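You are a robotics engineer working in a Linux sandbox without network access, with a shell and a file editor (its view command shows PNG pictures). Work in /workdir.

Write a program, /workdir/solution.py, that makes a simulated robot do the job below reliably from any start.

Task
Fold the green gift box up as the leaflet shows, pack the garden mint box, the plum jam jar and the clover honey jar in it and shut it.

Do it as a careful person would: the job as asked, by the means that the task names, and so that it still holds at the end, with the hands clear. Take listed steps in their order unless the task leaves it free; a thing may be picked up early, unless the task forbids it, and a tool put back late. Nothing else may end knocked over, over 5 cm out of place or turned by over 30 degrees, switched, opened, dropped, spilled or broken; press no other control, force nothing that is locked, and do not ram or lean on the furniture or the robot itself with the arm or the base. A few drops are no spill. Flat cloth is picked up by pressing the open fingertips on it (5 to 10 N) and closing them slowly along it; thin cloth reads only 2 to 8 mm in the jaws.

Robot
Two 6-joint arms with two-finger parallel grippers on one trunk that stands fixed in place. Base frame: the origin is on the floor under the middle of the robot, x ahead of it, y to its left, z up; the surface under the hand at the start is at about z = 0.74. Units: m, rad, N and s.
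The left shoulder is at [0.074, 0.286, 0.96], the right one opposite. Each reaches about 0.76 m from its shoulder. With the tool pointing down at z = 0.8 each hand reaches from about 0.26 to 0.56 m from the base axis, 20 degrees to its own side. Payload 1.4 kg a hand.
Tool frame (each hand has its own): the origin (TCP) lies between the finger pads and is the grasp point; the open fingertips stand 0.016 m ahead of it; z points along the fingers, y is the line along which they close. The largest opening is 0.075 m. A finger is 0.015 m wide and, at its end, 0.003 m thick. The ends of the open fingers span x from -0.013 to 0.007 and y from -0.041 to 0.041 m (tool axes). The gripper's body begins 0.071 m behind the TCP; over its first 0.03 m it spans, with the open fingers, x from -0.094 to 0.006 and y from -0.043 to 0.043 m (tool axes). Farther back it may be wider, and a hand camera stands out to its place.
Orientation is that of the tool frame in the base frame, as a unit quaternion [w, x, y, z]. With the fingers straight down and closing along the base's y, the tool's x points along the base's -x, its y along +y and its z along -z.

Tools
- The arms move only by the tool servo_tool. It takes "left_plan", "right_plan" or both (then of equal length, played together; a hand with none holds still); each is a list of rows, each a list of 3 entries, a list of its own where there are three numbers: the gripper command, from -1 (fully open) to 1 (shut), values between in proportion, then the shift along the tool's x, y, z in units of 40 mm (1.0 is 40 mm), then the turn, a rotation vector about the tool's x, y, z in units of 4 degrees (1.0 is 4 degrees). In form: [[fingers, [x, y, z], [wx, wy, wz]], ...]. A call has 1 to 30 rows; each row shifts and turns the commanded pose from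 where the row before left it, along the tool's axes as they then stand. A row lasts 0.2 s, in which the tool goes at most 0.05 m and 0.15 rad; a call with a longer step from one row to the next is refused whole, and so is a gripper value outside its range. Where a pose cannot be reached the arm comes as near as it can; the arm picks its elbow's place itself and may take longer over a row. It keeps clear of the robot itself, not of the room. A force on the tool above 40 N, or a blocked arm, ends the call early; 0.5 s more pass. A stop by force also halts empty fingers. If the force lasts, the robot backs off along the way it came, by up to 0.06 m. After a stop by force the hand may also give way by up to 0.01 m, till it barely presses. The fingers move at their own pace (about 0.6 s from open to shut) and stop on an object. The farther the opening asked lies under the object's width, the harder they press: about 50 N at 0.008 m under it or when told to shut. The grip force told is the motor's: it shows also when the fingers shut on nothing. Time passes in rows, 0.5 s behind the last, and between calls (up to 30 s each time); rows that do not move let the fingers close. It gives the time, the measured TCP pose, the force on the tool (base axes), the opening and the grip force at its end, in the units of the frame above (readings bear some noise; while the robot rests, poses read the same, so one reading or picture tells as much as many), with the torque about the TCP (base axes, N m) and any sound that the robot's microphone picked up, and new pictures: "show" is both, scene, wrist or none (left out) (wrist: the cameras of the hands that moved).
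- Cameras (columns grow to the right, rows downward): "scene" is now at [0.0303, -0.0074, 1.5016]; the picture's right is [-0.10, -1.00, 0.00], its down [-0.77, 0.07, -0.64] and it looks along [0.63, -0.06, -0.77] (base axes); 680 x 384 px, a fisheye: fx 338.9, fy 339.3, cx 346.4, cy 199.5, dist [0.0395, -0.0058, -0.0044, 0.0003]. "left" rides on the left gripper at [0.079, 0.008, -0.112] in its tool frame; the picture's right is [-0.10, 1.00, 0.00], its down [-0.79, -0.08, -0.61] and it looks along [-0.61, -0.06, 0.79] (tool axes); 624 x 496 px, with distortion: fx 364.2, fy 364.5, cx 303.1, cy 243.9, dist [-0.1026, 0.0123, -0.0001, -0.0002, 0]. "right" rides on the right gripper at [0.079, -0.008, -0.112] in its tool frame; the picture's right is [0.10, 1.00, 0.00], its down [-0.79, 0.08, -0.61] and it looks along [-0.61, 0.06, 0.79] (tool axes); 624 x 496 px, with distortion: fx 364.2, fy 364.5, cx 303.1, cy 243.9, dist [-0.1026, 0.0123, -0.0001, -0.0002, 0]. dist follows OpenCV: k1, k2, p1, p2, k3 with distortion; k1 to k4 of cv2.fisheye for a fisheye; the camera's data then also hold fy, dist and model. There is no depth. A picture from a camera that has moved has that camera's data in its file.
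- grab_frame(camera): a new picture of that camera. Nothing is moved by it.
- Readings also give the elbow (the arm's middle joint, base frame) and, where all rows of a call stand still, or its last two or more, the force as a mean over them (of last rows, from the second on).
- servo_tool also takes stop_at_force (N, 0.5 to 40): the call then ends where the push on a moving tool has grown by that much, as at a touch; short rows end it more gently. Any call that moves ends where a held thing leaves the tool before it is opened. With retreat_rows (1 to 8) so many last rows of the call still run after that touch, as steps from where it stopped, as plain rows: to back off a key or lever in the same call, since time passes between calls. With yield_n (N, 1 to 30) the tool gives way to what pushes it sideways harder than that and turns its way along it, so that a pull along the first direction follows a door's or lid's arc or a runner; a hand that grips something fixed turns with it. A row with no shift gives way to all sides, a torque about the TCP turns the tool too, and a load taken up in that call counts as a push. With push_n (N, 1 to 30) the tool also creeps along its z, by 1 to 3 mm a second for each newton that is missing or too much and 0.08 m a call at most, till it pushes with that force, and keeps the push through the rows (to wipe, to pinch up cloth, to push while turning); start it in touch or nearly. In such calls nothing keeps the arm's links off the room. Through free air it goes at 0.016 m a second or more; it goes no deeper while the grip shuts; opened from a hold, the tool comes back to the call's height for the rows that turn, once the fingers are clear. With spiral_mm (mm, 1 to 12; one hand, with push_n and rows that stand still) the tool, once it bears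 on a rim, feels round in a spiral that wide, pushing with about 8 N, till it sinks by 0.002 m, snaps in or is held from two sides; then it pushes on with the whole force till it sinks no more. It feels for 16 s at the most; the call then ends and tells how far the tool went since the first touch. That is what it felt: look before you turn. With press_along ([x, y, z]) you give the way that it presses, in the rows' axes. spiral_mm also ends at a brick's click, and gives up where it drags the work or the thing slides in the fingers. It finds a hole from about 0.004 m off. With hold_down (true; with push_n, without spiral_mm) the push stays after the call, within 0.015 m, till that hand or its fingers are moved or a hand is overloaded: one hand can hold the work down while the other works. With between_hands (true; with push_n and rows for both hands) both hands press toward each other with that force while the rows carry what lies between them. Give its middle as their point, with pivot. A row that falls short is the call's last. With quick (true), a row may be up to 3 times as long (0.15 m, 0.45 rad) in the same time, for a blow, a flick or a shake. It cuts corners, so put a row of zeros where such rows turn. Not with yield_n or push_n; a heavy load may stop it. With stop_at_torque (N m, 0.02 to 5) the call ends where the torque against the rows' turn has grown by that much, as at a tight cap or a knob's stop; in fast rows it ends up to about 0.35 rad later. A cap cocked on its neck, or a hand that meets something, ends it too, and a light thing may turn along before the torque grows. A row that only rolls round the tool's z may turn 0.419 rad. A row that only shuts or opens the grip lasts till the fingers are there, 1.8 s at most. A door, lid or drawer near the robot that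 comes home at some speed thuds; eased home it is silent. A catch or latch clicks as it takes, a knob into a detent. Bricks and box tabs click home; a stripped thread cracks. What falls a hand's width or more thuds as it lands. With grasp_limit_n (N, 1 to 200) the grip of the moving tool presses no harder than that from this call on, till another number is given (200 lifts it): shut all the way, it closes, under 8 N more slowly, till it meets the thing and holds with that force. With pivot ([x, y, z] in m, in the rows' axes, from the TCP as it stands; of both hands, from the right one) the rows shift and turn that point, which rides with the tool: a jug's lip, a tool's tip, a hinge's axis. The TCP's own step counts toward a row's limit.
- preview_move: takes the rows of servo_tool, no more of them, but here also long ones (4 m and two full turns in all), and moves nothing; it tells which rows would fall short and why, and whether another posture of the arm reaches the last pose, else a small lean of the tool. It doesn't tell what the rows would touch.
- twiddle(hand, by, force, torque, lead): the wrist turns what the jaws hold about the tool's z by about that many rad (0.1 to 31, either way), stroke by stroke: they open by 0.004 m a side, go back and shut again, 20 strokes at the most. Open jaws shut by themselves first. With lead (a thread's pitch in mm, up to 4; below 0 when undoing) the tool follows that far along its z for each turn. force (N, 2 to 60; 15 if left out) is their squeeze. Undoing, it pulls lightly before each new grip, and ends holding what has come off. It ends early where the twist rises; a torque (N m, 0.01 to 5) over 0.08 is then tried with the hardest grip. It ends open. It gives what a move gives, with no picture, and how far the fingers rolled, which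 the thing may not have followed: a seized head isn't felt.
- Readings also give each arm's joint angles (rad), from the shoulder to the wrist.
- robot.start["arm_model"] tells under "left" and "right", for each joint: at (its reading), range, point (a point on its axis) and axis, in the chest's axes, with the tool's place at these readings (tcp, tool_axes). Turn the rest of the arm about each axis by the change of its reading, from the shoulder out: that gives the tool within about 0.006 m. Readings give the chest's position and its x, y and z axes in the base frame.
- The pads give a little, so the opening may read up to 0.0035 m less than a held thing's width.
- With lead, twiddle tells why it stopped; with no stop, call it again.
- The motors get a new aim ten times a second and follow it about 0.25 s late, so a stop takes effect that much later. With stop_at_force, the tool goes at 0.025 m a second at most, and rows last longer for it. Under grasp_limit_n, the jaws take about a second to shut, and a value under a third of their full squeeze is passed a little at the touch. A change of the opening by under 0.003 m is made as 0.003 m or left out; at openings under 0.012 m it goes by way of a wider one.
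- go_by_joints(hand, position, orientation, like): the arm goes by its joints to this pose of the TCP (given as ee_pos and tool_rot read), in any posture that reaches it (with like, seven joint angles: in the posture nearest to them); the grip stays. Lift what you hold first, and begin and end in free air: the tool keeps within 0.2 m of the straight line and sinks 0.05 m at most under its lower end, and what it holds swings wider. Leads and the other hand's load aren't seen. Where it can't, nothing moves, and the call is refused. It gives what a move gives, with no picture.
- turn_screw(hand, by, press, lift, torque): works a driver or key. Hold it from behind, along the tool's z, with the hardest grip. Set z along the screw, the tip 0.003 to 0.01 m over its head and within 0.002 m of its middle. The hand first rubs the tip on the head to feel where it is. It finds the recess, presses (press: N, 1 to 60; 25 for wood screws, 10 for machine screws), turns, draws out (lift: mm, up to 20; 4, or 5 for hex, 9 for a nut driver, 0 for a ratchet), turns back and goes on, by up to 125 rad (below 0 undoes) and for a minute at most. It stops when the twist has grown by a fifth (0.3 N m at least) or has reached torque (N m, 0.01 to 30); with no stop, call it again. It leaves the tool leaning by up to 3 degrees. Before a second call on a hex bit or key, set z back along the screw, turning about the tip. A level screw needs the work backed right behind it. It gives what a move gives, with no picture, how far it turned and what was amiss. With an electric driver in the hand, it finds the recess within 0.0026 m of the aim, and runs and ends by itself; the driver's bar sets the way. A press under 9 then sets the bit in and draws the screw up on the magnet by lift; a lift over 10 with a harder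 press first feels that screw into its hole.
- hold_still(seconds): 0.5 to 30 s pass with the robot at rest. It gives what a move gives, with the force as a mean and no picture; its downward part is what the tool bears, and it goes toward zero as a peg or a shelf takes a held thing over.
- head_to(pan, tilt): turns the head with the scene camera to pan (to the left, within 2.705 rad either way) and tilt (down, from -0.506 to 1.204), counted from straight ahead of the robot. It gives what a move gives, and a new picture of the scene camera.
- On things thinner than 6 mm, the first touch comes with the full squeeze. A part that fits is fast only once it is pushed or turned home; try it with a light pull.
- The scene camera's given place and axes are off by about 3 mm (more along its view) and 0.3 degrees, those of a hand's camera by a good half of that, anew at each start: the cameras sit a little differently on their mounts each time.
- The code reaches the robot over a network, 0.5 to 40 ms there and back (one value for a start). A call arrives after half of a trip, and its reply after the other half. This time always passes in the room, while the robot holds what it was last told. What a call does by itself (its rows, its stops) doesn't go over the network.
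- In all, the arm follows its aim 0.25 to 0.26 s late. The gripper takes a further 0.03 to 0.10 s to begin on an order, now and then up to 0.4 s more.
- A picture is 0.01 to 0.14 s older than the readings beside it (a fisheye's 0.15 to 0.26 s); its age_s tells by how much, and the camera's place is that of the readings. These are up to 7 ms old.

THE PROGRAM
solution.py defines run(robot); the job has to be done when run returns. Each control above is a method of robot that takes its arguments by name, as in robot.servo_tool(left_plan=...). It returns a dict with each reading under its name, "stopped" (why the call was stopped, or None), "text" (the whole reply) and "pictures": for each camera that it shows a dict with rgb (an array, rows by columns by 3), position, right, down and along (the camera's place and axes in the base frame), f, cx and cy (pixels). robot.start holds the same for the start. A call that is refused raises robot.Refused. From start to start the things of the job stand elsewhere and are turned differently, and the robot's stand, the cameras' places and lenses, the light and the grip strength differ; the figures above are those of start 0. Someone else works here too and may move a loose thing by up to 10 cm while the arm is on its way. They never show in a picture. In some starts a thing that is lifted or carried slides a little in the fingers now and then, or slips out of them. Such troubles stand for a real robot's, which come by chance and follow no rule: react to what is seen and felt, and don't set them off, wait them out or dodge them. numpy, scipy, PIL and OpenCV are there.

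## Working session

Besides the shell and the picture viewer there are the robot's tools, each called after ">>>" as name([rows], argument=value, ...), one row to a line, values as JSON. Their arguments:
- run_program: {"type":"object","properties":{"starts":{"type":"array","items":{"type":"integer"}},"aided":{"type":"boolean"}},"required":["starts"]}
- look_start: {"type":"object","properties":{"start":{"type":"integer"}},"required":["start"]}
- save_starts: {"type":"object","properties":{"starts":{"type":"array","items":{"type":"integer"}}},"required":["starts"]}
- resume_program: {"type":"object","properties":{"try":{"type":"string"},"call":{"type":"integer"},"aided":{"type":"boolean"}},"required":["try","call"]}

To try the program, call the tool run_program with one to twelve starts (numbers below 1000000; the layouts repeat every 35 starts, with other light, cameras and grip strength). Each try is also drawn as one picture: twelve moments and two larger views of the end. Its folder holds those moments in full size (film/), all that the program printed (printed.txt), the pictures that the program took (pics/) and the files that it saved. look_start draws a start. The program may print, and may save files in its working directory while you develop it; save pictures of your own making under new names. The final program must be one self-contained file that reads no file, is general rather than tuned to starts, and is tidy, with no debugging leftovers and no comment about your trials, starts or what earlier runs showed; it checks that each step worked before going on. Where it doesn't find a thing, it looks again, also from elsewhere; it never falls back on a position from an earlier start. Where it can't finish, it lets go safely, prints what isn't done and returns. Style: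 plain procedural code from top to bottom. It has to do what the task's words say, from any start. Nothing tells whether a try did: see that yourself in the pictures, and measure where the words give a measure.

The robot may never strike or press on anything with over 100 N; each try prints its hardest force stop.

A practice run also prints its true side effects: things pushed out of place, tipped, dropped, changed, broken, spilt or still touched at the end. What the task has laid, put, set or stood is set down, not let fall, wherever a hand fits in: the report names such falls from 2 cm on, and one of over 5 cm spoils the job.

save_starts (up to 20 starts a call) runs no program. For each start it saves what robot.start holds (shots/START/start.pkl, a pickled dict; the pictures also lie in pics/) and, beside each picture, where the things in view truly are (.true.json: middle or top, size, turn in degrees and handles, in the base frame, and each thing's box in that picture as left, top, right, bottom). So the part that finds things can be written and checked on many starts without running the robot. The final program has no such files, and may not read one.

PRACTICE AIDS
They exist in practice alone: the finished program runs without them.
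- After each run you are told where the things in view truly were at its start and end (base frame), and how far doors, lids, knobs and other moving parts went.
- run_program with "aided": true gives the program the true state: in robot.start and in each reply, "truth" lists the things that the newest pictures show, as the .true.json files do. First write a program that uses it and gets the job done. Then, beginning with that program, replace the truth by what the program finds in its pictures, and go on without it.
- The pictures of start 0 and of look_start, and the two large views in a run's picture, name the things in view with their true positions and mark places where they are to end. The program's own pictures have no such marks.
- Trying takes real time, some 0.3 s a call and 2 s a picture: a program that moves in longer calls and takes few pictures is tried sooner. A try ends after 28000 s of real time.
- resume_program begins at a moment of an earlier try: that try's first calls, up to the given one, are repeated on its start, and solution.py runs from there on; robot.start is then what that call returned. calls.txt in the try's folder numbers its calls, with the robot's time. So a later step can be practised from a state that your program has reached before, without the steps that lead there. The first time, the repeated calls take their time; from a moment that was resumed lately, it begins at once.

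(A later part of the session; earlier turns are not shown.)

```bash
cd /workdir/dev && cat vis.py see.py table.py
```

```text
# ---------------------------------------------------------------- the box (mm: x right, y toward the lid)
CARD = 3.0
def mirrored(half):
    return half + [(-x, y) for x, y in half[::-1]]
# name: parent, a point of the crease, azimuth in which the panel lies from it, outline in the flat blank
PANELS = {'base': (None, (0, 0), 0, mirrored([(98.3, -59), (98.3, 59)])),
          'front': ('base', (0, -59), -90, mirrored([(10, -121.6), (94.9, -121.6), (94.9, -59)])),
          'back': ('base', (0, 59), 90, mirrored([(94.9, 59), (94.9, 122)])),
          'lid': ('back', (0, 122), 90, mirrored([(87.1, 122), (87.1, 236.4)])),
          'tuck': ('lid', (0, 236.4), 90, mirrored([(82.5, 236.4), (81.6, 277), (75.3, 287), (64, 292.7)]))}
for side, s in SIDE.items():
    EAR = [(94.9, 63), (146, 64), (149.4, 68), (149.4, 103.7), (125, 117.3), (94.9, 120.7)]
    for name, parent, crease, outline in (
            ('front ear', 'front', 94.9, [(x, -y) for x, y in EAR]),
            ('back ear', 'back', 94.9, EAR),
            ('outer', 'base', 98.3, [(98.3, -60.5), (161.3, -60.5), (161.3, 60.5), (98.3, 60.5)]),
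            ('top', side + ' outer', 161.3, [(161.3, -56.4), (168.2, -56.4), (168.2, 56.4), (161.3, 56.4)]),
            ('inner', side + ' top', 168.2, [(168.2, -56.4), (228.5, -53), (228.5, 53), (168.2, 56.4)]),
            ('wing', 'lid', 87.1, [(87.1, 123.4), (105.7, 131), (118.3, 141.5), (131.7, 158.5), (140.5, 174), (140.4, 210.5), (87.1, 230)])):
        PANELS[side + ' ' + name] = (parent, (-s * crease, 0), 90 + 90 * s, [(-s * x, y) for x, y in outline])

def folded(angles):
    """for each panel the turn and shift that take it from the flat blank to its place"""
    placed = {'base': (np.eye(3), np.zeros(3))}
    for name, (parent, crease, out, _) in PANELS.items():
        if parent:
            R, t = placed[parent]
            F, c = turn([sin(out), -cos(out), 0], angles.get(name, 0)), vec(*crease, CARD / 2)
            placed[name] = R @ F, t + R @ (c - F @ c)
    return placed

# ---------------------------------------------------------------- seeing the box
NAMES = list(PANELS)
def blank_map():
    """the number of the panel at each millimetre of the flat blank, -1 beside it"""
    image = np.full((600, 600), -1, np.int16)
    for i, name in enumerate(NAMES):
        cv2.fillPoly(image, [np.int32((np.array(PANELS[name][3]) + [300, 200]) * 16)], i, shift=4)
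    return image
BLANK = blank_map()
def panel_at(xy):
    i = np.clip(np.rint(xy + [300, 200]), 0, 599).astype(int)
    return BLANK[i[..., 1], i[..., 0]]
def blank_edges():
    """points along the panels' edges: the panel, the place, the outward normal, and whether the edge is cut"""
    rows = []
    for i, name in enumerate(NAMES):
        outline = np.array(PANELS[name][3], float)
        for a, b in zip(outline, np.roll(outline, -1, 0)):
            length = np.linalg.norm(b - a)
            out = vec(b[1] - a[1], a[0] - b[0]) / length
            out *= np.sign(out @ (a - outline.mean(0)))
            for s in np.arange(3 + (length - 6) % 6 / 2, length - 2.9, 6):
                p = a + (b - a) * s / length
                tab = abs(p[0]) > 225 and 17 < abs(p[1]) < 45
                if not tab and np.hypot(p[0], p[1] + 121.6) > 13:
                    rows.append([i, *p, CARD / 2, *out, 0, panel_at(p + 1.2 * out) < 0])
    rows = np.array(rows)
    return rows[:, 0].astype(int), rows[:, 1:4], rows[:, 4:7], rows[:, 7] > 0
EDGE_PANEL, EDGE_POINT, EDGE_OUT, EDGE_CUT = blank_edges()
def carried_by(name):
    return {name} | (carried_by(PANELS[name][0]) if PANELS[name][0] else set())
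CARRIES = np.array([[crease in carried_by(name) for crease in NAMES[1:]] for name in NAMES])

# what is estimated: the box's x, y and turn, its crease angles, then for each camera the errors of its mount and of the arm under it
BOX = 2 + len(NAMES)
SLOT = {'scene': slice(BOX, BOX + 6), 'left': slice(BOX + 6, BOX + 36), 'right': slice(BOX + 36, BOX + 66)}
ARM_DOUBT = np.r_[[0.002] * 3, [0.003] * 3, [0.007] * 3, [0.01] * 3, [0.035] * 6, 0.001, 0.002, 0.002, 0.006, 0.01, 0.005, 0.001, 0.001, 0.001, 0.002, 0.003, 0.005]
DOUBT = np.diag(np.r_[[0.02] * 3, [0.002] * (BOX - 3), [0.003] * 3, [0.005] * 3, ARM_DOUBT, ARM_DOUBT] ** 2)
KNOWN = np.zeros(len(DOUBT))
def angle(name):
    return np.degrees(KNOWN[2 + NAMES.index(name)])
def panels_in_room():
    origin, Q = box_frame()
    placed = folded({name: angle(name) for name in NAMES[1:]})
    return np.array([Q @ placed[name][0] for name in NAMES]), np.array([origin + Q @ placed[name][1] / 1000 for name in NAMES])
def wooden(red, green, blue):
    brown = (red - blue > 0.28) & (green - red < -0.07)
    return brown & (green > np.percentile(np.r_[green[brown], 5], 75) - 0.7)
def snap(camera):
    return as_view(camera, S['robot'].grab_frame(camera=camera)['pictures'][camera])
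def as_view(camera, picture):
    """a picture with its greenness and the look of wood at each pixel"""
    view = dict(picture, camera=camera, slip=np.zeros(6), axes=np.c_[picture['right'], picture['down'], picture['along']])
    red, green, blue = np.log(cv2.GaussianBlur(picture['rgb'].astype(np.float32), (0, 0), 0.7) + 8).transpose(2, 0, 1)
    view['green'], view['wood'] = green - red, np.float32(wooden(red, green, blue))
    if camera in SIDE:
        offset, turned = S[camera]['eye']
        R = view['axes'] @ turned.T
        view['q'] = ik(camera, picture['position'] - R @ offset, R)[0]
    return view
def camera_pose(view):
    """the camera's true place and axes, and how they shift and turn with each of its errors"""
    h, errors = view['camera'], KNOWN[SLOT[view['camera']]]
    if h in SIDE:
        p, R = true_pose(h, view['q'])
        C, A = p + R @ S[h]['eye'][0], R @ S[h]['eye'][1]
    else:
        C, A = vec(*view['position']), view['axes']
    C, A = C + A @ errors[:3] + view['slip'][:3], from_vector(view['slip'][3:]) @ A @ from_vector(errors[3:6])
    moves = [np.c_[A.T, np.zeros((3, 3))], np.c_[np.zeros((3, 3)), A.T]]
    if h in SIDE:
        points, axes, _ = frames(h, view['q'] + joint_error(h, view['q']))
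        joints, g = np.c_[np.cross(axes, C - points), axes], gravity(h, view['q'])[:, None]
        moves += [np.eye(3, 6), np.c_[np.cross(np.eye(3), C - shoulder(h)), np.eye(3)], joints, joints * g, joints * np.tanh(g / 0.1)]
    return C, A, np.vstack(moves)
def project(view, q):
    """the pixels of points that are given in the camera's axes"""
    k, r = view['dist'], np.hypot(q[..., 0], q[..., 1]) + 1e-9
    t = np.arctan2(r, q[..., 2])
    if view['model'] == 'fisheye':
        scale = t * np.polyval([*k[3::-1], 1], t * t) / r
    else:
        t = np.tan(np.minimum(t, 1.05))
        scale = t * np.polyval([k[4], k[1], k[0], 1], t * t) / r
    return np.stack([view['f'] * q[..., 0] * scale + view['cx'], view['fy'] * q[..., 1] * scale + view['cy']], -1)
def pick(image, pixels):
    pixels = np.float32(pixels)
    return cv2.remap(image, pixels[..., 0], pixels[..., 1], cv2.INTER_LINEAR)
def first_hit(C, P, turns, shifts, spared):
    """how far from the camera the rays toward these points meet the card, as a share of the points' distance"""
    start, way = np.einsum('kj,kji->ki', C - shifts, turns) * 1000, (P - C) @ turns * 1000
    share = (CARD / 2 - start[:, None, 2]) / (way[..., 2] + 1e-9)
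    number = np.arange(len(NAMES))[:, None]
    hit = (panel_at(start[:, None, :2] + share[..., None] * way[..., :2]) == number) & (share > 0) & (number != spared)
    return np.where(hit, share, np.inf).min(0)
def match_edges(view, reach, turns, shifts, chosen):
    """seeks the card's edges within so many pixels of where they should be; gives points, panels, gradients, offsets and how many are belied"""
    C, A, _ = camera_pose(view)
    panel, R = EDGE_PANEL[chosen], turns[EDGE_PANEL[chosen]]
    P = np.einsum('nij,nj->ni', R, EDGE_POINT[chosen] / 1000) + shifts[panel]
    out = np.einsum('nij,nj->ni', R, EDGE_OUT[chosen])
    distance = np.linalg.norm(P - C, axis=1)
    ray, face = (P - C) / distance[:, None], R[:, :, 2]
    face = -face * np.sign((face * ray).sum(1))[:, None]
    side = np.cross(np.cross(face, out), ray)
    side *= (np.sign((side * out).sum(1)) / (np.linalg.norm(side, axis=1) + 1e-9))[:, None]
    band = -(face * side).sum(1) * CARD / 1000
    rim = P + np.where(EDGE_CUT[chosen, None], face, side) * CARD / 2000
    pixel = project(view, (rim - C) @ A)
    normal = project(view, (rim + side * 0.001 - C) @ A) - pixel
    gain = np.linalg.norm(normal, axis=1) * 1000 + 1e-6
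    band = np.where(EDGE_CUT[chosen], np.maximum(band, 0), 0) * gain
    seen = ((pixel > 4) & (pixel < np.array(view['green'].shape[::-1]) - 5)).all(1) & (distance > 0.06) & (gain > 200)
    seen &= first_hit(C, P, turns, shifts, panel) > 1 - 0.004 / distance
    backed = np.isfinite(first_hit(C, rim + side * ((band + 3) / gain)[:, None], turns, shifts, -1))
    seen &= np.isfinite(first_hit(C, rim - side * (2.5 / gain)[:, None], turns, shifts, -1)) & (~backed | (band > 0.9))
    if not seen.any():
        return np.zeros((0, 3)), panel[:0], np.zeros((0, 3)), np.zeros(0), 0
    P, panel, pixel, normal, side, gain, band, backed = (a[seen] for a in (P, panel, pixel, normal, side, gain, band, backed))
    stride = np.where(backed, np.maximum(0.5, band / 6), 0.5)[:, None]
    n = int(2 * reach) + 1
    offsets = np.arange(-n - 12, n + 13) * stride
    line = pixel[:, None] + (offsets + (backed * band / 2)[:, None])[..., None] * (normal * 1000 / gain[:, None])[:, None]
    green, wood = pick(view['green'], line), pick(view['wood'], line)
    def at(profile, k):
        return profile[:, 12 + k:profile.shape[1] - 12 + k]
    def strength(k):
        return np.where(backed[:, None], np.minimum(at(green, k - 7), at(green, k + 7)) - at(green, k), at(green, k - 2) - at(green, k + 2))
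    before, here, after = strength(-1), strength(0), strength(1)
    beyond = np.where(backed[:, None], at(green, 7) > 0.15, np.maximum(at(wood, 6), at(wood, 12) * (band > 2)[:, None]) > 0.5)
    found = (here > 0.1) & (here >= before) & (here > after) & (at(green, -6) > 0.15) & beyond & (np.abs(at(offsets, 0)) <= reach)
    exact = at(offsets, 0) + stride * (before - after) / (2 * np.minimum(before + after - 2 * here, -1e-6))
    best = np.where(found, np.abs(exact) - 2 * here, np.inf).argmin(1)
    offset, ok = exact[np.arange(len(P)), best], found.any(1)
    belied = ~ok & ((wood[:, n + 6] > 0.5) | (green[:, n + 9:n + 19].min(1) > 0.2))
    return P[ok], panel[ok], (side * gain[:, None])[ok], offset[ok], belied.sum()
def fit(views, reaches, prior, free=len(KNOWN)):
    """moves the estimate till the card's edges lie on those in the pictures; gives its new doubt and the number of edges that agree"""
    weight = np.linalg.inv(DOUBT[:free, :free])
    for reach in reaches:
        turns, shifts = panels_in_room()
        parents = [NAMES.index(PANELS[name][0]) for name in NAMES[1:]]
        hinges = np.array([turns[k] @ vec(*PANELS[name][1], CARD / 2) / 1000 + shifts[k] for k, name in zip(parents, NAMES[1:])])
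        axes = np.array([turns[k] @ vec(sin(PANELS[name][2]), -cos(PANELS[name][2]), 0) for k, name in zip(parents, NAMES[1:])])
        H, b, own, agree = weight.copy(), weight @ (prior - KNOWN)[:free], [], 0
        for view in views:
            P, panel, g, offset, view['belied'] = match_edges(view, reach, turns, shifts, EDGE_PANEL >= 0)
            C, _, moves = camera_pose(view)
            J, K = np.zeros((len(P), len(KNOWN))), -np.c_[g, np.cross(P - C, g)]
            J[:, :2], J[:, 2] = g[:, :2], np.cross(P - shifts[0], g)[:, 2]
            J[:, 3:BOX] = (np.cross(axes, P[:, None] - hinges) * g[:, None]).sum(2) * CARRIES[panel]
            J[:, SLOT[view['camera']]] = K @ moves.T
            w = 0.5 / (1 + (offset / max(0.8, reach / 3)) ** 2) / max(1, reach / 4)
            J, loose = J[:, :free], np.diag(1 / np.repeat((0.0007, 0.0025) if view['camera'] in SIDE else (0.0003, 0.0005), 3) ** 2)
            U, V, c = np.linalg.inv(K.T * w @ K + loose), K.T * w @ J, K.T * w @ offset - loose @ view['slip']
            H += J.T * w @ J - V.T @ U @ V
            b += J.T * w @ offset - V.T @ U @ c
            own.append((U, V, c))
            view['agree'] = (np.abs(offset) < 1.2).sum()
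            agree += view['agree']
        step = np.linalg.solve(H, b)
        KNOWN[:free] += step
        for view, (U, V, c) in zip(views, own):
            view['slip'] += U @ (c - V @ step)
    return np.linalg.inv(H), agree
def search_box(views, span, step, turn_span, turn_step):
    """tries the box all around the present estimate and keeps the pose that covers most green and least wood"""
    flat = np.mgrid[-230:231:23, -115:300:23].reshape(2, -1).T
    panel = panel_at(flat)
    flat, panel = np.c_[flat, np.full(len(flat), CARD)][panel >= 0], panel[panel >= 0]
    turns, shifts = panels_in_room()
    P = np.einsum('nij,nj->ni', turns[panel], flat / 1000) + shifts[panel] - shifts[0]
    grid = np.mgrid[-span:span + 1e-6:step, -span:span + 1e-6:step, 0:1].reshape(3, -1).T
    yaws = np.radians(np.arange(-turn_span, turn_span + 0.1, turn_step))
    score = np.zeros((len(yaws), len(grid))) - 20 * np.linalg.norm(grid, axis=1) - np.abs(yaws)[:, None]
    for view in views:
        C, A, _ = camera_pose(view)
        evidence = np.float32(view['green'] > 0.15) - view['wood']
        for i, yaw in enumerate(yaws):
            score[i] += pick(evidence, project(view, (grid[:, None] + P @ rz(yaw).T + shifts[0] - C) @ A)).sum(1)
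    i, k = np.unravel_index(score.argmax(), score.shape)
    KNOWN[:3] += [*grid[k, :2], yaws[i]]
    return score.max() / len(P)
def search_creases(views, ranges):
    """tries a crease, or one and the next, at all angles of their ranges and keeps those at which the edges agree best"""
    chosen, likely, scores = CARRIES[EDGE_PANEL, NAMES.index(next(iter(ranges))) - 1], vec(*map(angle, ranges)), {}
    for angles in itertools.product(*ranges.values()):
        believe(dict(zip(ranges, angles)))
        turns, shifts = panels_in_room()
        scores[angles] = -0.03 * np.abs(angles - likely).sum()
        for view in views:
            offset, belied = match_edges(view, 4, turns, shifts, chosen)[3:]
            scores[angles] += np.exp(-(offset / 2.5) ** 2).sum() - 0.5 * belied
    believe(dict(zip(ranges, max(scores, key=scores.get))))
def loosen(creases):
    """from now on the box and these creases may lie otherwise than believed; gives the belief"""
    DOUBT[:BOX] = DOUBT[:, :BOX] = 0
    DOUBT[:BOX, :BOX] = np.diag(np.r_[0.01, 0.01, 0.1, np.radians([creases.get(name, 0.1) for name in NAMES[1:]])] ** 2)
    return KNOWN.copy()
def look(*hands, expect={}, anew=()):
    """finds the box; measures the creases in expect near the angles given there, and each group of creases in anew at any angle"""
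    views = [snap(camera) for camera in ('scene', *hands)]
    searches = [{name: np.arange(min(angle(name), likely) - 12, max(angle(name), likely) + 25, 3)} for name, likely in expect.items()]
    searches += [{name: range(-45 if 'front ear' in name else -3, 112, 1 + 2 * len(group)) for name in group} for group in anew if group[0] not in S['locked']]
    sought = set().union(*searches)
    believe(expect)
    belief = KNOWN.copy()
    for area in ((0.02, 0.005, 9, 3), (0.13, 0.013, 48, 6)):
        KNOWN[:] = belief
        loosen({name: 20 if name in sought else 2 for name in S['bent'] | sought})
        search_box(views, *area)
        prior = np.r_[KNOWN[:3], belief[3:]]
        for _ in range(2 if anew else 1):
            fit(views, (12, 8, 5, 3), prior, BOX)
            for ranges in searches:
                search_creases(views, ranges)
            prior[3:BOX] = np.where(np.isin(NAMES[1:], list(sought)), KNOWN[3:BOX], prior[3:BOX])
        agree = fit(views, (4, 3, 2, 2), prior, BOX)[1]
        if agree > 40 + 2 * views[0]['belied'] + sum(view['belied'] for view in views[1:]):
            S['bent'] |= {name for name in sought if name in expect or abs(angle(name)) > 6}
            return views
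    KNOWN[:] = belief
    raise RuntimeError('the box is not seen as expected')
def believe(angles):
    for name, degrees in angles.items():
        KNOWN[2 + NAMES.index(name)] = np.radians(degrees)

# ---------------------------------------------------------------- finding the blank and calibrating on it
def park(h):
    travel(h, (vec(0.34, 0.47 * SIDE[h], 0.96), hand(180 + 25 * SIDE[h], 180 + 30 * SIDE[h], 15), 75, NONE))
def find_blank():
    for pan in (0.1, 0.6, -0.5):
        read(S['robot'].head_to(pan=pan, tilt=1.0))
        wait(0.5)
        views = [snap('scene')]
        KNOWN[:3] = 0.47 * np.cos(pan + 0.35), 0.47 * np.sin(pan + 0.35), -np.pi / 2
        search_box(views, 0.216, 0.018, 170, 10)
        if search_box(views, 0.015, 0.005, 9, 3) > 0.75:
            DOUBT[:] = fit(views, (8, 4, 3, 2), loosen({}))[0]
            return
    raise RuntimeError('the flat box is not to be seen')
def in_free_air(h, q):
    p, R = fk(h, q)
    hull = p + R @ TIP + HULL @ R.T
    return (hull > [0.21, -0.62, TABLE + 0.1]).all() and (hull < [0.6, 0.62, 1.3]).all() and (hull[:, 1] * SIDE[h] > -0.32).all() and p[0] > 0.27
def go_to_viewpoint(h, dice):
    """takes the hand to one more posture from which its camera sees the blank"""
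    for _ in range(9000):
        R = hand(*dice.uniform([0, 0, 0], [360, 360, 55]))
        camera = world(dice.uniform([-110, -40, 0], [110, 150, 0])) - R @ S[h]['eye'][1][:, 2] * dice.uniform(0.25, 0.42)
        p = camera - R @ S[h]['eye'][0]
        q, margin = reading_for(h, p, R)
        if margin > 0.15 and all(in_free_air(h, between) for between in np.linspace(q, S[h]['q'], 10)[:-1]):
            travel(h, (p + R @ TIP, R, 75, NONE))
            return
    raise RuntimeError('the %s camera finds no view of the blank' % h)
def calibrate(h, count):
    """learns from pictures of the flat blank how the arm and its camera truly stand"""
    dice = np.random.default_rng(count)
    for _ in range(3):
        look()
        views = [snap('scene')]
        for _ in range(count):
            go_to_viewpoint(h, dice)
            views.append(snap(h))
        while not all(in_free_air(h, q) for q in np.linspace(S[h]['q'], S[h]['parked'], 10)[1:-1]):
            go_to_viewpoint(h, dice)
        park(h)
        before = KNOWN[:3].copy()
        look()
        if np.abs((KNOWN[:3] - before) / [0.002, 0.002, 0.01]).max() < 1:
            break
    prior, doubt = loosen({}), DOUBT.copy()
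    for view in views:
        unsure = DOUBT[SLOT[view['camera']], SLOT[view['camera']]].trace() > 0.002
        DOUBT[:] = fit([view], (45, 30, 20, 12, 8, 5, 3, 2) if unsure else (16, 12, 8, 5, 3, 2), KNOWN.copy())[0]
    DOUBT[:] = doubt
    DOUBT[:], agree = fit(views, (4, 3, 2, 2), prior)
    if agree < 40 * count:
        raise RuntimeError('the %s camera does not make out the blank' % h)

# ---------------------------------------------------------------- the table and the tray
def level_grid(centre, cells, cell):
    return centre + np.mgrid[-cells:cells + 1, -cells:cells + 1, 0:1][..., 0].transpose(1, 2, 0) * cell
def from_above(view, centre, cells, cell):
    """the logarithms of red, green and blue on a level grid around a point (rows along x, columns along y), and where they are known"""
    C, A, _ = camera_pose(view)
    rays = (level_grid(centre, cells, cell) - C) @ A
    image = pick(view['rgb'], project(view, rays))
    return np.log(np.float32(image) + 8).transpose(2, 0, 1), image.any(2) & (rays[..., 2] > 0.55 * np.linalg.norm(rays, axis=2))
def best_match(maps, pattern, size, centre, cell, turns, margin=1):
    """slides and turns a pattern, a function of x and y in mm, over maps; gives its best place, turn and score"""
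    n, best = int(size / cell / 1000), (None, 0, -np.inf)
    x, y = np.mgrid[-n:n + 1, -n:n + 1] * cell * 1000
    for yaw in turns:
        kernels = pattern(x * cos(yaw) + y * sin(yaw), y * cos(yaw) - x * sin(yaw))
        scores = [cv2.filter2D(np.float32(image), -1, np.float32(kernel), borderType=cv2.BORDER_CONSTANT) for image, kernel in zip(maps, kernels)]
        least = np.min(scores, 0)
        score = (least + np.minimum(scores, 2 * least).mean(0))[margin:-margin, margin:-margin] / 2
        if score.max() > best[2]:
            best = centre + cell * vec(*(np.array(np.unravel_index(score.argmax(), score.shape)) - len(score) // 2), 0), yaw, score.max()
    return best
def share(mask):
    return mask / mask.sum()
def survey_table():
    """gives how near the table's front edge is, and how far the room behind the box's place reaches"""
    (red, green, blue), _ = from_above(snap('scene'), vec(0.5, 0.1, TABLE), 100, 0.004)
    wood = wooden(red, green, blue)
    free = wood & (green > np.median(green[wood]) - 0.35) | (green - red > -0.07) & (green - blue > 0.2)
    near = np.flatnonzero(free[:88, 25:175].mean(1) < 0.3).max(initial=0)
    far = 113 + np.flatnonzero(free[113:, 107:158].mean(1) < 0.8).min(initial=88)
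    return 0.1 + 0.004 * near, 0.1 + 0.004 * far
def tray_pattern(x, y):
    beyond = np.maximum(np.abs(x) - 65, np.abs(y) - 135)
    return [(share((beyond < 0) & (beyond > -22)) - share((beyond > 0) & (beyond < 22))) / 2]
def find_tray(view, near=vec(0.45, -0.2, 0), span=0.36):
    """gives the middle of the tray at the height of its rim and its turn, or None"""
    centre, turns = vec(*near[:2], TABLE + 0.011), range(0, 180, 5)
    for cell in (0.005, 0.002):
        (red, green, blue), known = from_above(view, centre, int(span / cell), cell)
        wood = wooden(red, green, blue)
        if not wood.any():
            return None
        grey = np.clip(4 - 6 * (red - blue) / np.percentile((red - blue)[wood], 60), -1, 1)
        grey = np.where(green - red > 0.15, -1, grey) * (known & (green > np.median(green[wood]) - 0.6))
        centre, yaw, score = best_match([grey], tray_pattern, 175, centre, cell, turns)
        span, turns = 0.19, np.arange(yaw - 4, yaw + 4.1)
    return (centre, yaw) if score > 0.5 else None
def slide_tray(tray, goal):
    """the right hand takes the tray by a long rim and slides its middle to that y"""
    h = 'right'
    def way(centre, yaw):
        choices = []
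        for lean in (0, 20, 40):
            for side, along in ((1, 90), (1, -90), (-1, 90), (-1, -90)):
                R = hand(yaw + along, yaw + along, lean)
                p = centre + side * vec(cos(yaw), sin(yaw), 0) * 0.067 + UP * (0.007 * sin(lean) - 0.006)
                end, off = p + [0, goal - centre[1], 0], UP * 0.07 - R[:, 2] * 0.05
                choices.append([(place, R, 34, NONE) for place in (p + off, p, end, end + off)])
        return easiest(h, choices)
    for _ in range(3):
        travel(h, way(*tray)[0])
        before, tray = tray[0], find_tray(snap(h), tray[0], 0.26) or tray
        if np.linalg.norm(tray[0] - before) < 0.015:
            break
    above, (p, R, _, _), (end, *_), away = way(*tray)
    travel(h, above)
    move(h, [(p + UP * 0.018, R, 34, NONE)])
    settle(h)
    move(h, [(p, R, 34, -3 * UP)], speed=30)
    press = -UP * bear(h, 6)
    move(h, [(p, R, 0, press)], rest=5, grasp_limit_n=35)
    if S[h]['width'] > 1.5:
        move(h, [(end, R, 0, press + [0, 3 * np.sign(end[1] - p[1]), 0])], speed=50)
        p = end
    move(h, [(p, R, 24, NONE)], rest=2, grasp_limit_n=200)
    move(h, [(p + away[0] - end, R, 24, NONE)])
    park(h)
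def blank_points(place, points):
    return points @ rz(place[2]).T / 1000 + [*place[:2], TABLE]
def tray_gap(tray, shift, points):
    """how near these points come to the tray when it is shifted that far to the left"""
    within = np.abs((points - tray[0] - [0, shift, 0]) @ turn(UP, tray[1]))[:, :2] - [0.065, 0.135]
    return np.linalg.norm(np.maximum(within, 0), axis=1).min()
def clear_the_way(places):
    """slides the tray to the right if the blank would come near it at any of these places"""
    swept = np.vstack([blank_points(place, EDGE_POINT[EDGE_CUT]) for place in places])
    for _ in range(3):
        tray = find_tray(snap('scene'))
        if tray is None or tray_gap(tray, 0, swept) > 0.045:
            return
        S.setdefault('tray', tray[0][1])
        slide_tray(tray, tray[0][1] - next(shift for shift in np.arange(0.02, 1, 0.005) if tray_gap(tray, -shift, swept) > 0.06))
def put_tray_back():
    """slides the tray back to where it stood, as far as the box leaves room"""
    box = world(np.mgrid[-100:101:20, -60:61:20, 0:1].reshape(3, -1).T)
    for _ in range(3):
        tray = find_tray(snap('scene'))
        check(tray, 'the tray is not to be seen')
        way = S['tray'] - tray[0][1]
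        shift = next((shift for shift in np.arange(0, way, 0.004) if tray_gap(tray, shift, box) < 0.02), way)
        if abs(shift) < 0.015:
            break
        slide_tray(tray, tray[0][1] + shift)
    check(abs(way) < 0.05, 'the tray is not back at its place')
def drag_blank(goal):
    """two fingertips press on the flat blank and take it to its place, stretch by stretch"""
    spots = np.c_[np.mgrid[-200:201:20, -100:260:20].reshape(2, -1).T, np.full(378, CARD)]
    flat = [i for i, name in enumerate(NAMES) if name not in S['bent']]
    spots = spots[np.isin([panel_at(spots[:, :2] + 18 * vec(cos(a), sin(a))) for a in range(0, 360, 45)], flat).all(0)]
    for tries in range(9):
        look()
        way = goal - KNOWN[:3]
        way[2] = (way[2] + np.pi) % (2 * np.pi) - np.pi
        if np.abs(way / [0.008, 0.015, 0.07]).max() < max(1, tries / 3):
            return
        places = np.linspace(KNOWN[:3], KNOWN[:3] + way / max(1, abs(way[2]) / 0.65), 6)
        paths, keys = np.array([blank_points(place, spots) for place in places]), {}
        for h in SIDE:
            distance = np.linalg.norm((paths - shoulder(h))[..., :2], axis=2)
            fault = np.max([max(0.3, S['edge'] + 0.03) - paths[..., 0], distance - 0.57, 0.27 - distance, 0 * distance], axis=(0, 1))
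            aside = np.minimum(SIDE[h] * (paths[..., 1] - places[:, 1:2]), 0.12).min(0)
            k = np.argmax(aside - 10 * fault - 0.2 * np.linalg.norm(spots, axis=1) / 1000)
            path, (x, y, _) = paths[:, k], shoulder(h) - paths[3, k]
            R = hand(*np.degrees([np.arctan2(y, x)] * 2), np.interp(distance[:, k].max(), [0.36, 0.57], [0, 40]))
            pull = 4 * (path[-1] - path[0]) / np.linalg.norm(path[-1] - path[0])
            keys[h] = [(p + UP * 0.007 * max(0, -R[2, 0]), R, 0, pull) for p in path]
            travel(h, (path[0] + UP * 0.08, R, 0, NONE))
        before = KNOWN[:2].copy()
        look(*SIDE)
        if np.linalg.norm(KNOWN[:2] - before) < 0.012:
            move_both(*[[(p + UP * 0.012, R, 0, NONE)] for p, R, _, _ in (keys[h][0] for h in SIDE)])
            move_both(*[[(*keys[h][0][:3], -press * UP) for press in (4, 10)] for h in SIDE], speed=30)
            for h in SIDE:
                if S[h]['force'][2] < 10:
                    bear(h, 10)
            move_both(*[[(p, R, 0, pull + S[h]['aim'][3]) for p, R, _, pull in keys[h]] for h in SIDE], speed=50)
            for h in 2 * list(SIDE):
                settle(h, 6, 1)
            move_both(*[[(p + UP * lift, R, 0, NONE) for lift in (0, 0.09)] for p, R, _, _ in (keys[h][-1] for h in SIDE)])
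            KNOWN[:3] = places[-1]
        for h in SIDE:
            park(h)
    raise RuntimeError('the blank cannot be brought to a working place')
def workplace(offset):
    """the place for folding, turned by so many degrees from the left arm's line"""
    return vec(S['x'], 0.17, np.arctan2(-0.13, S['x'] - 0.06) + np.radians(offset))
def lay_out():
    for h in SIDE:
        park(h)
        S[h]['parked'] = S[h]['q']
    find_blank()
    for h in SIDE:
        calibrate(h, 7)
    S['edge'], far = survey_table()
    S['x'] = max(np.clip(far - 0.3, 0.355, 0.375), S['edge'] + 0.075)
    goal = workplace(-71) - [0, 0.02, 0]
    persist(clear_the_way, [*np.linspace(KNOWN[:3], goal, 6), workplace(-60), workplace(-46)], hands=['right'])
    persist(drag_blank, goal)
    read(S['robot'].head_to(pan=0.1, tilt=1.0))
    for h in SIDE:
        calibrate(h, 10)
```

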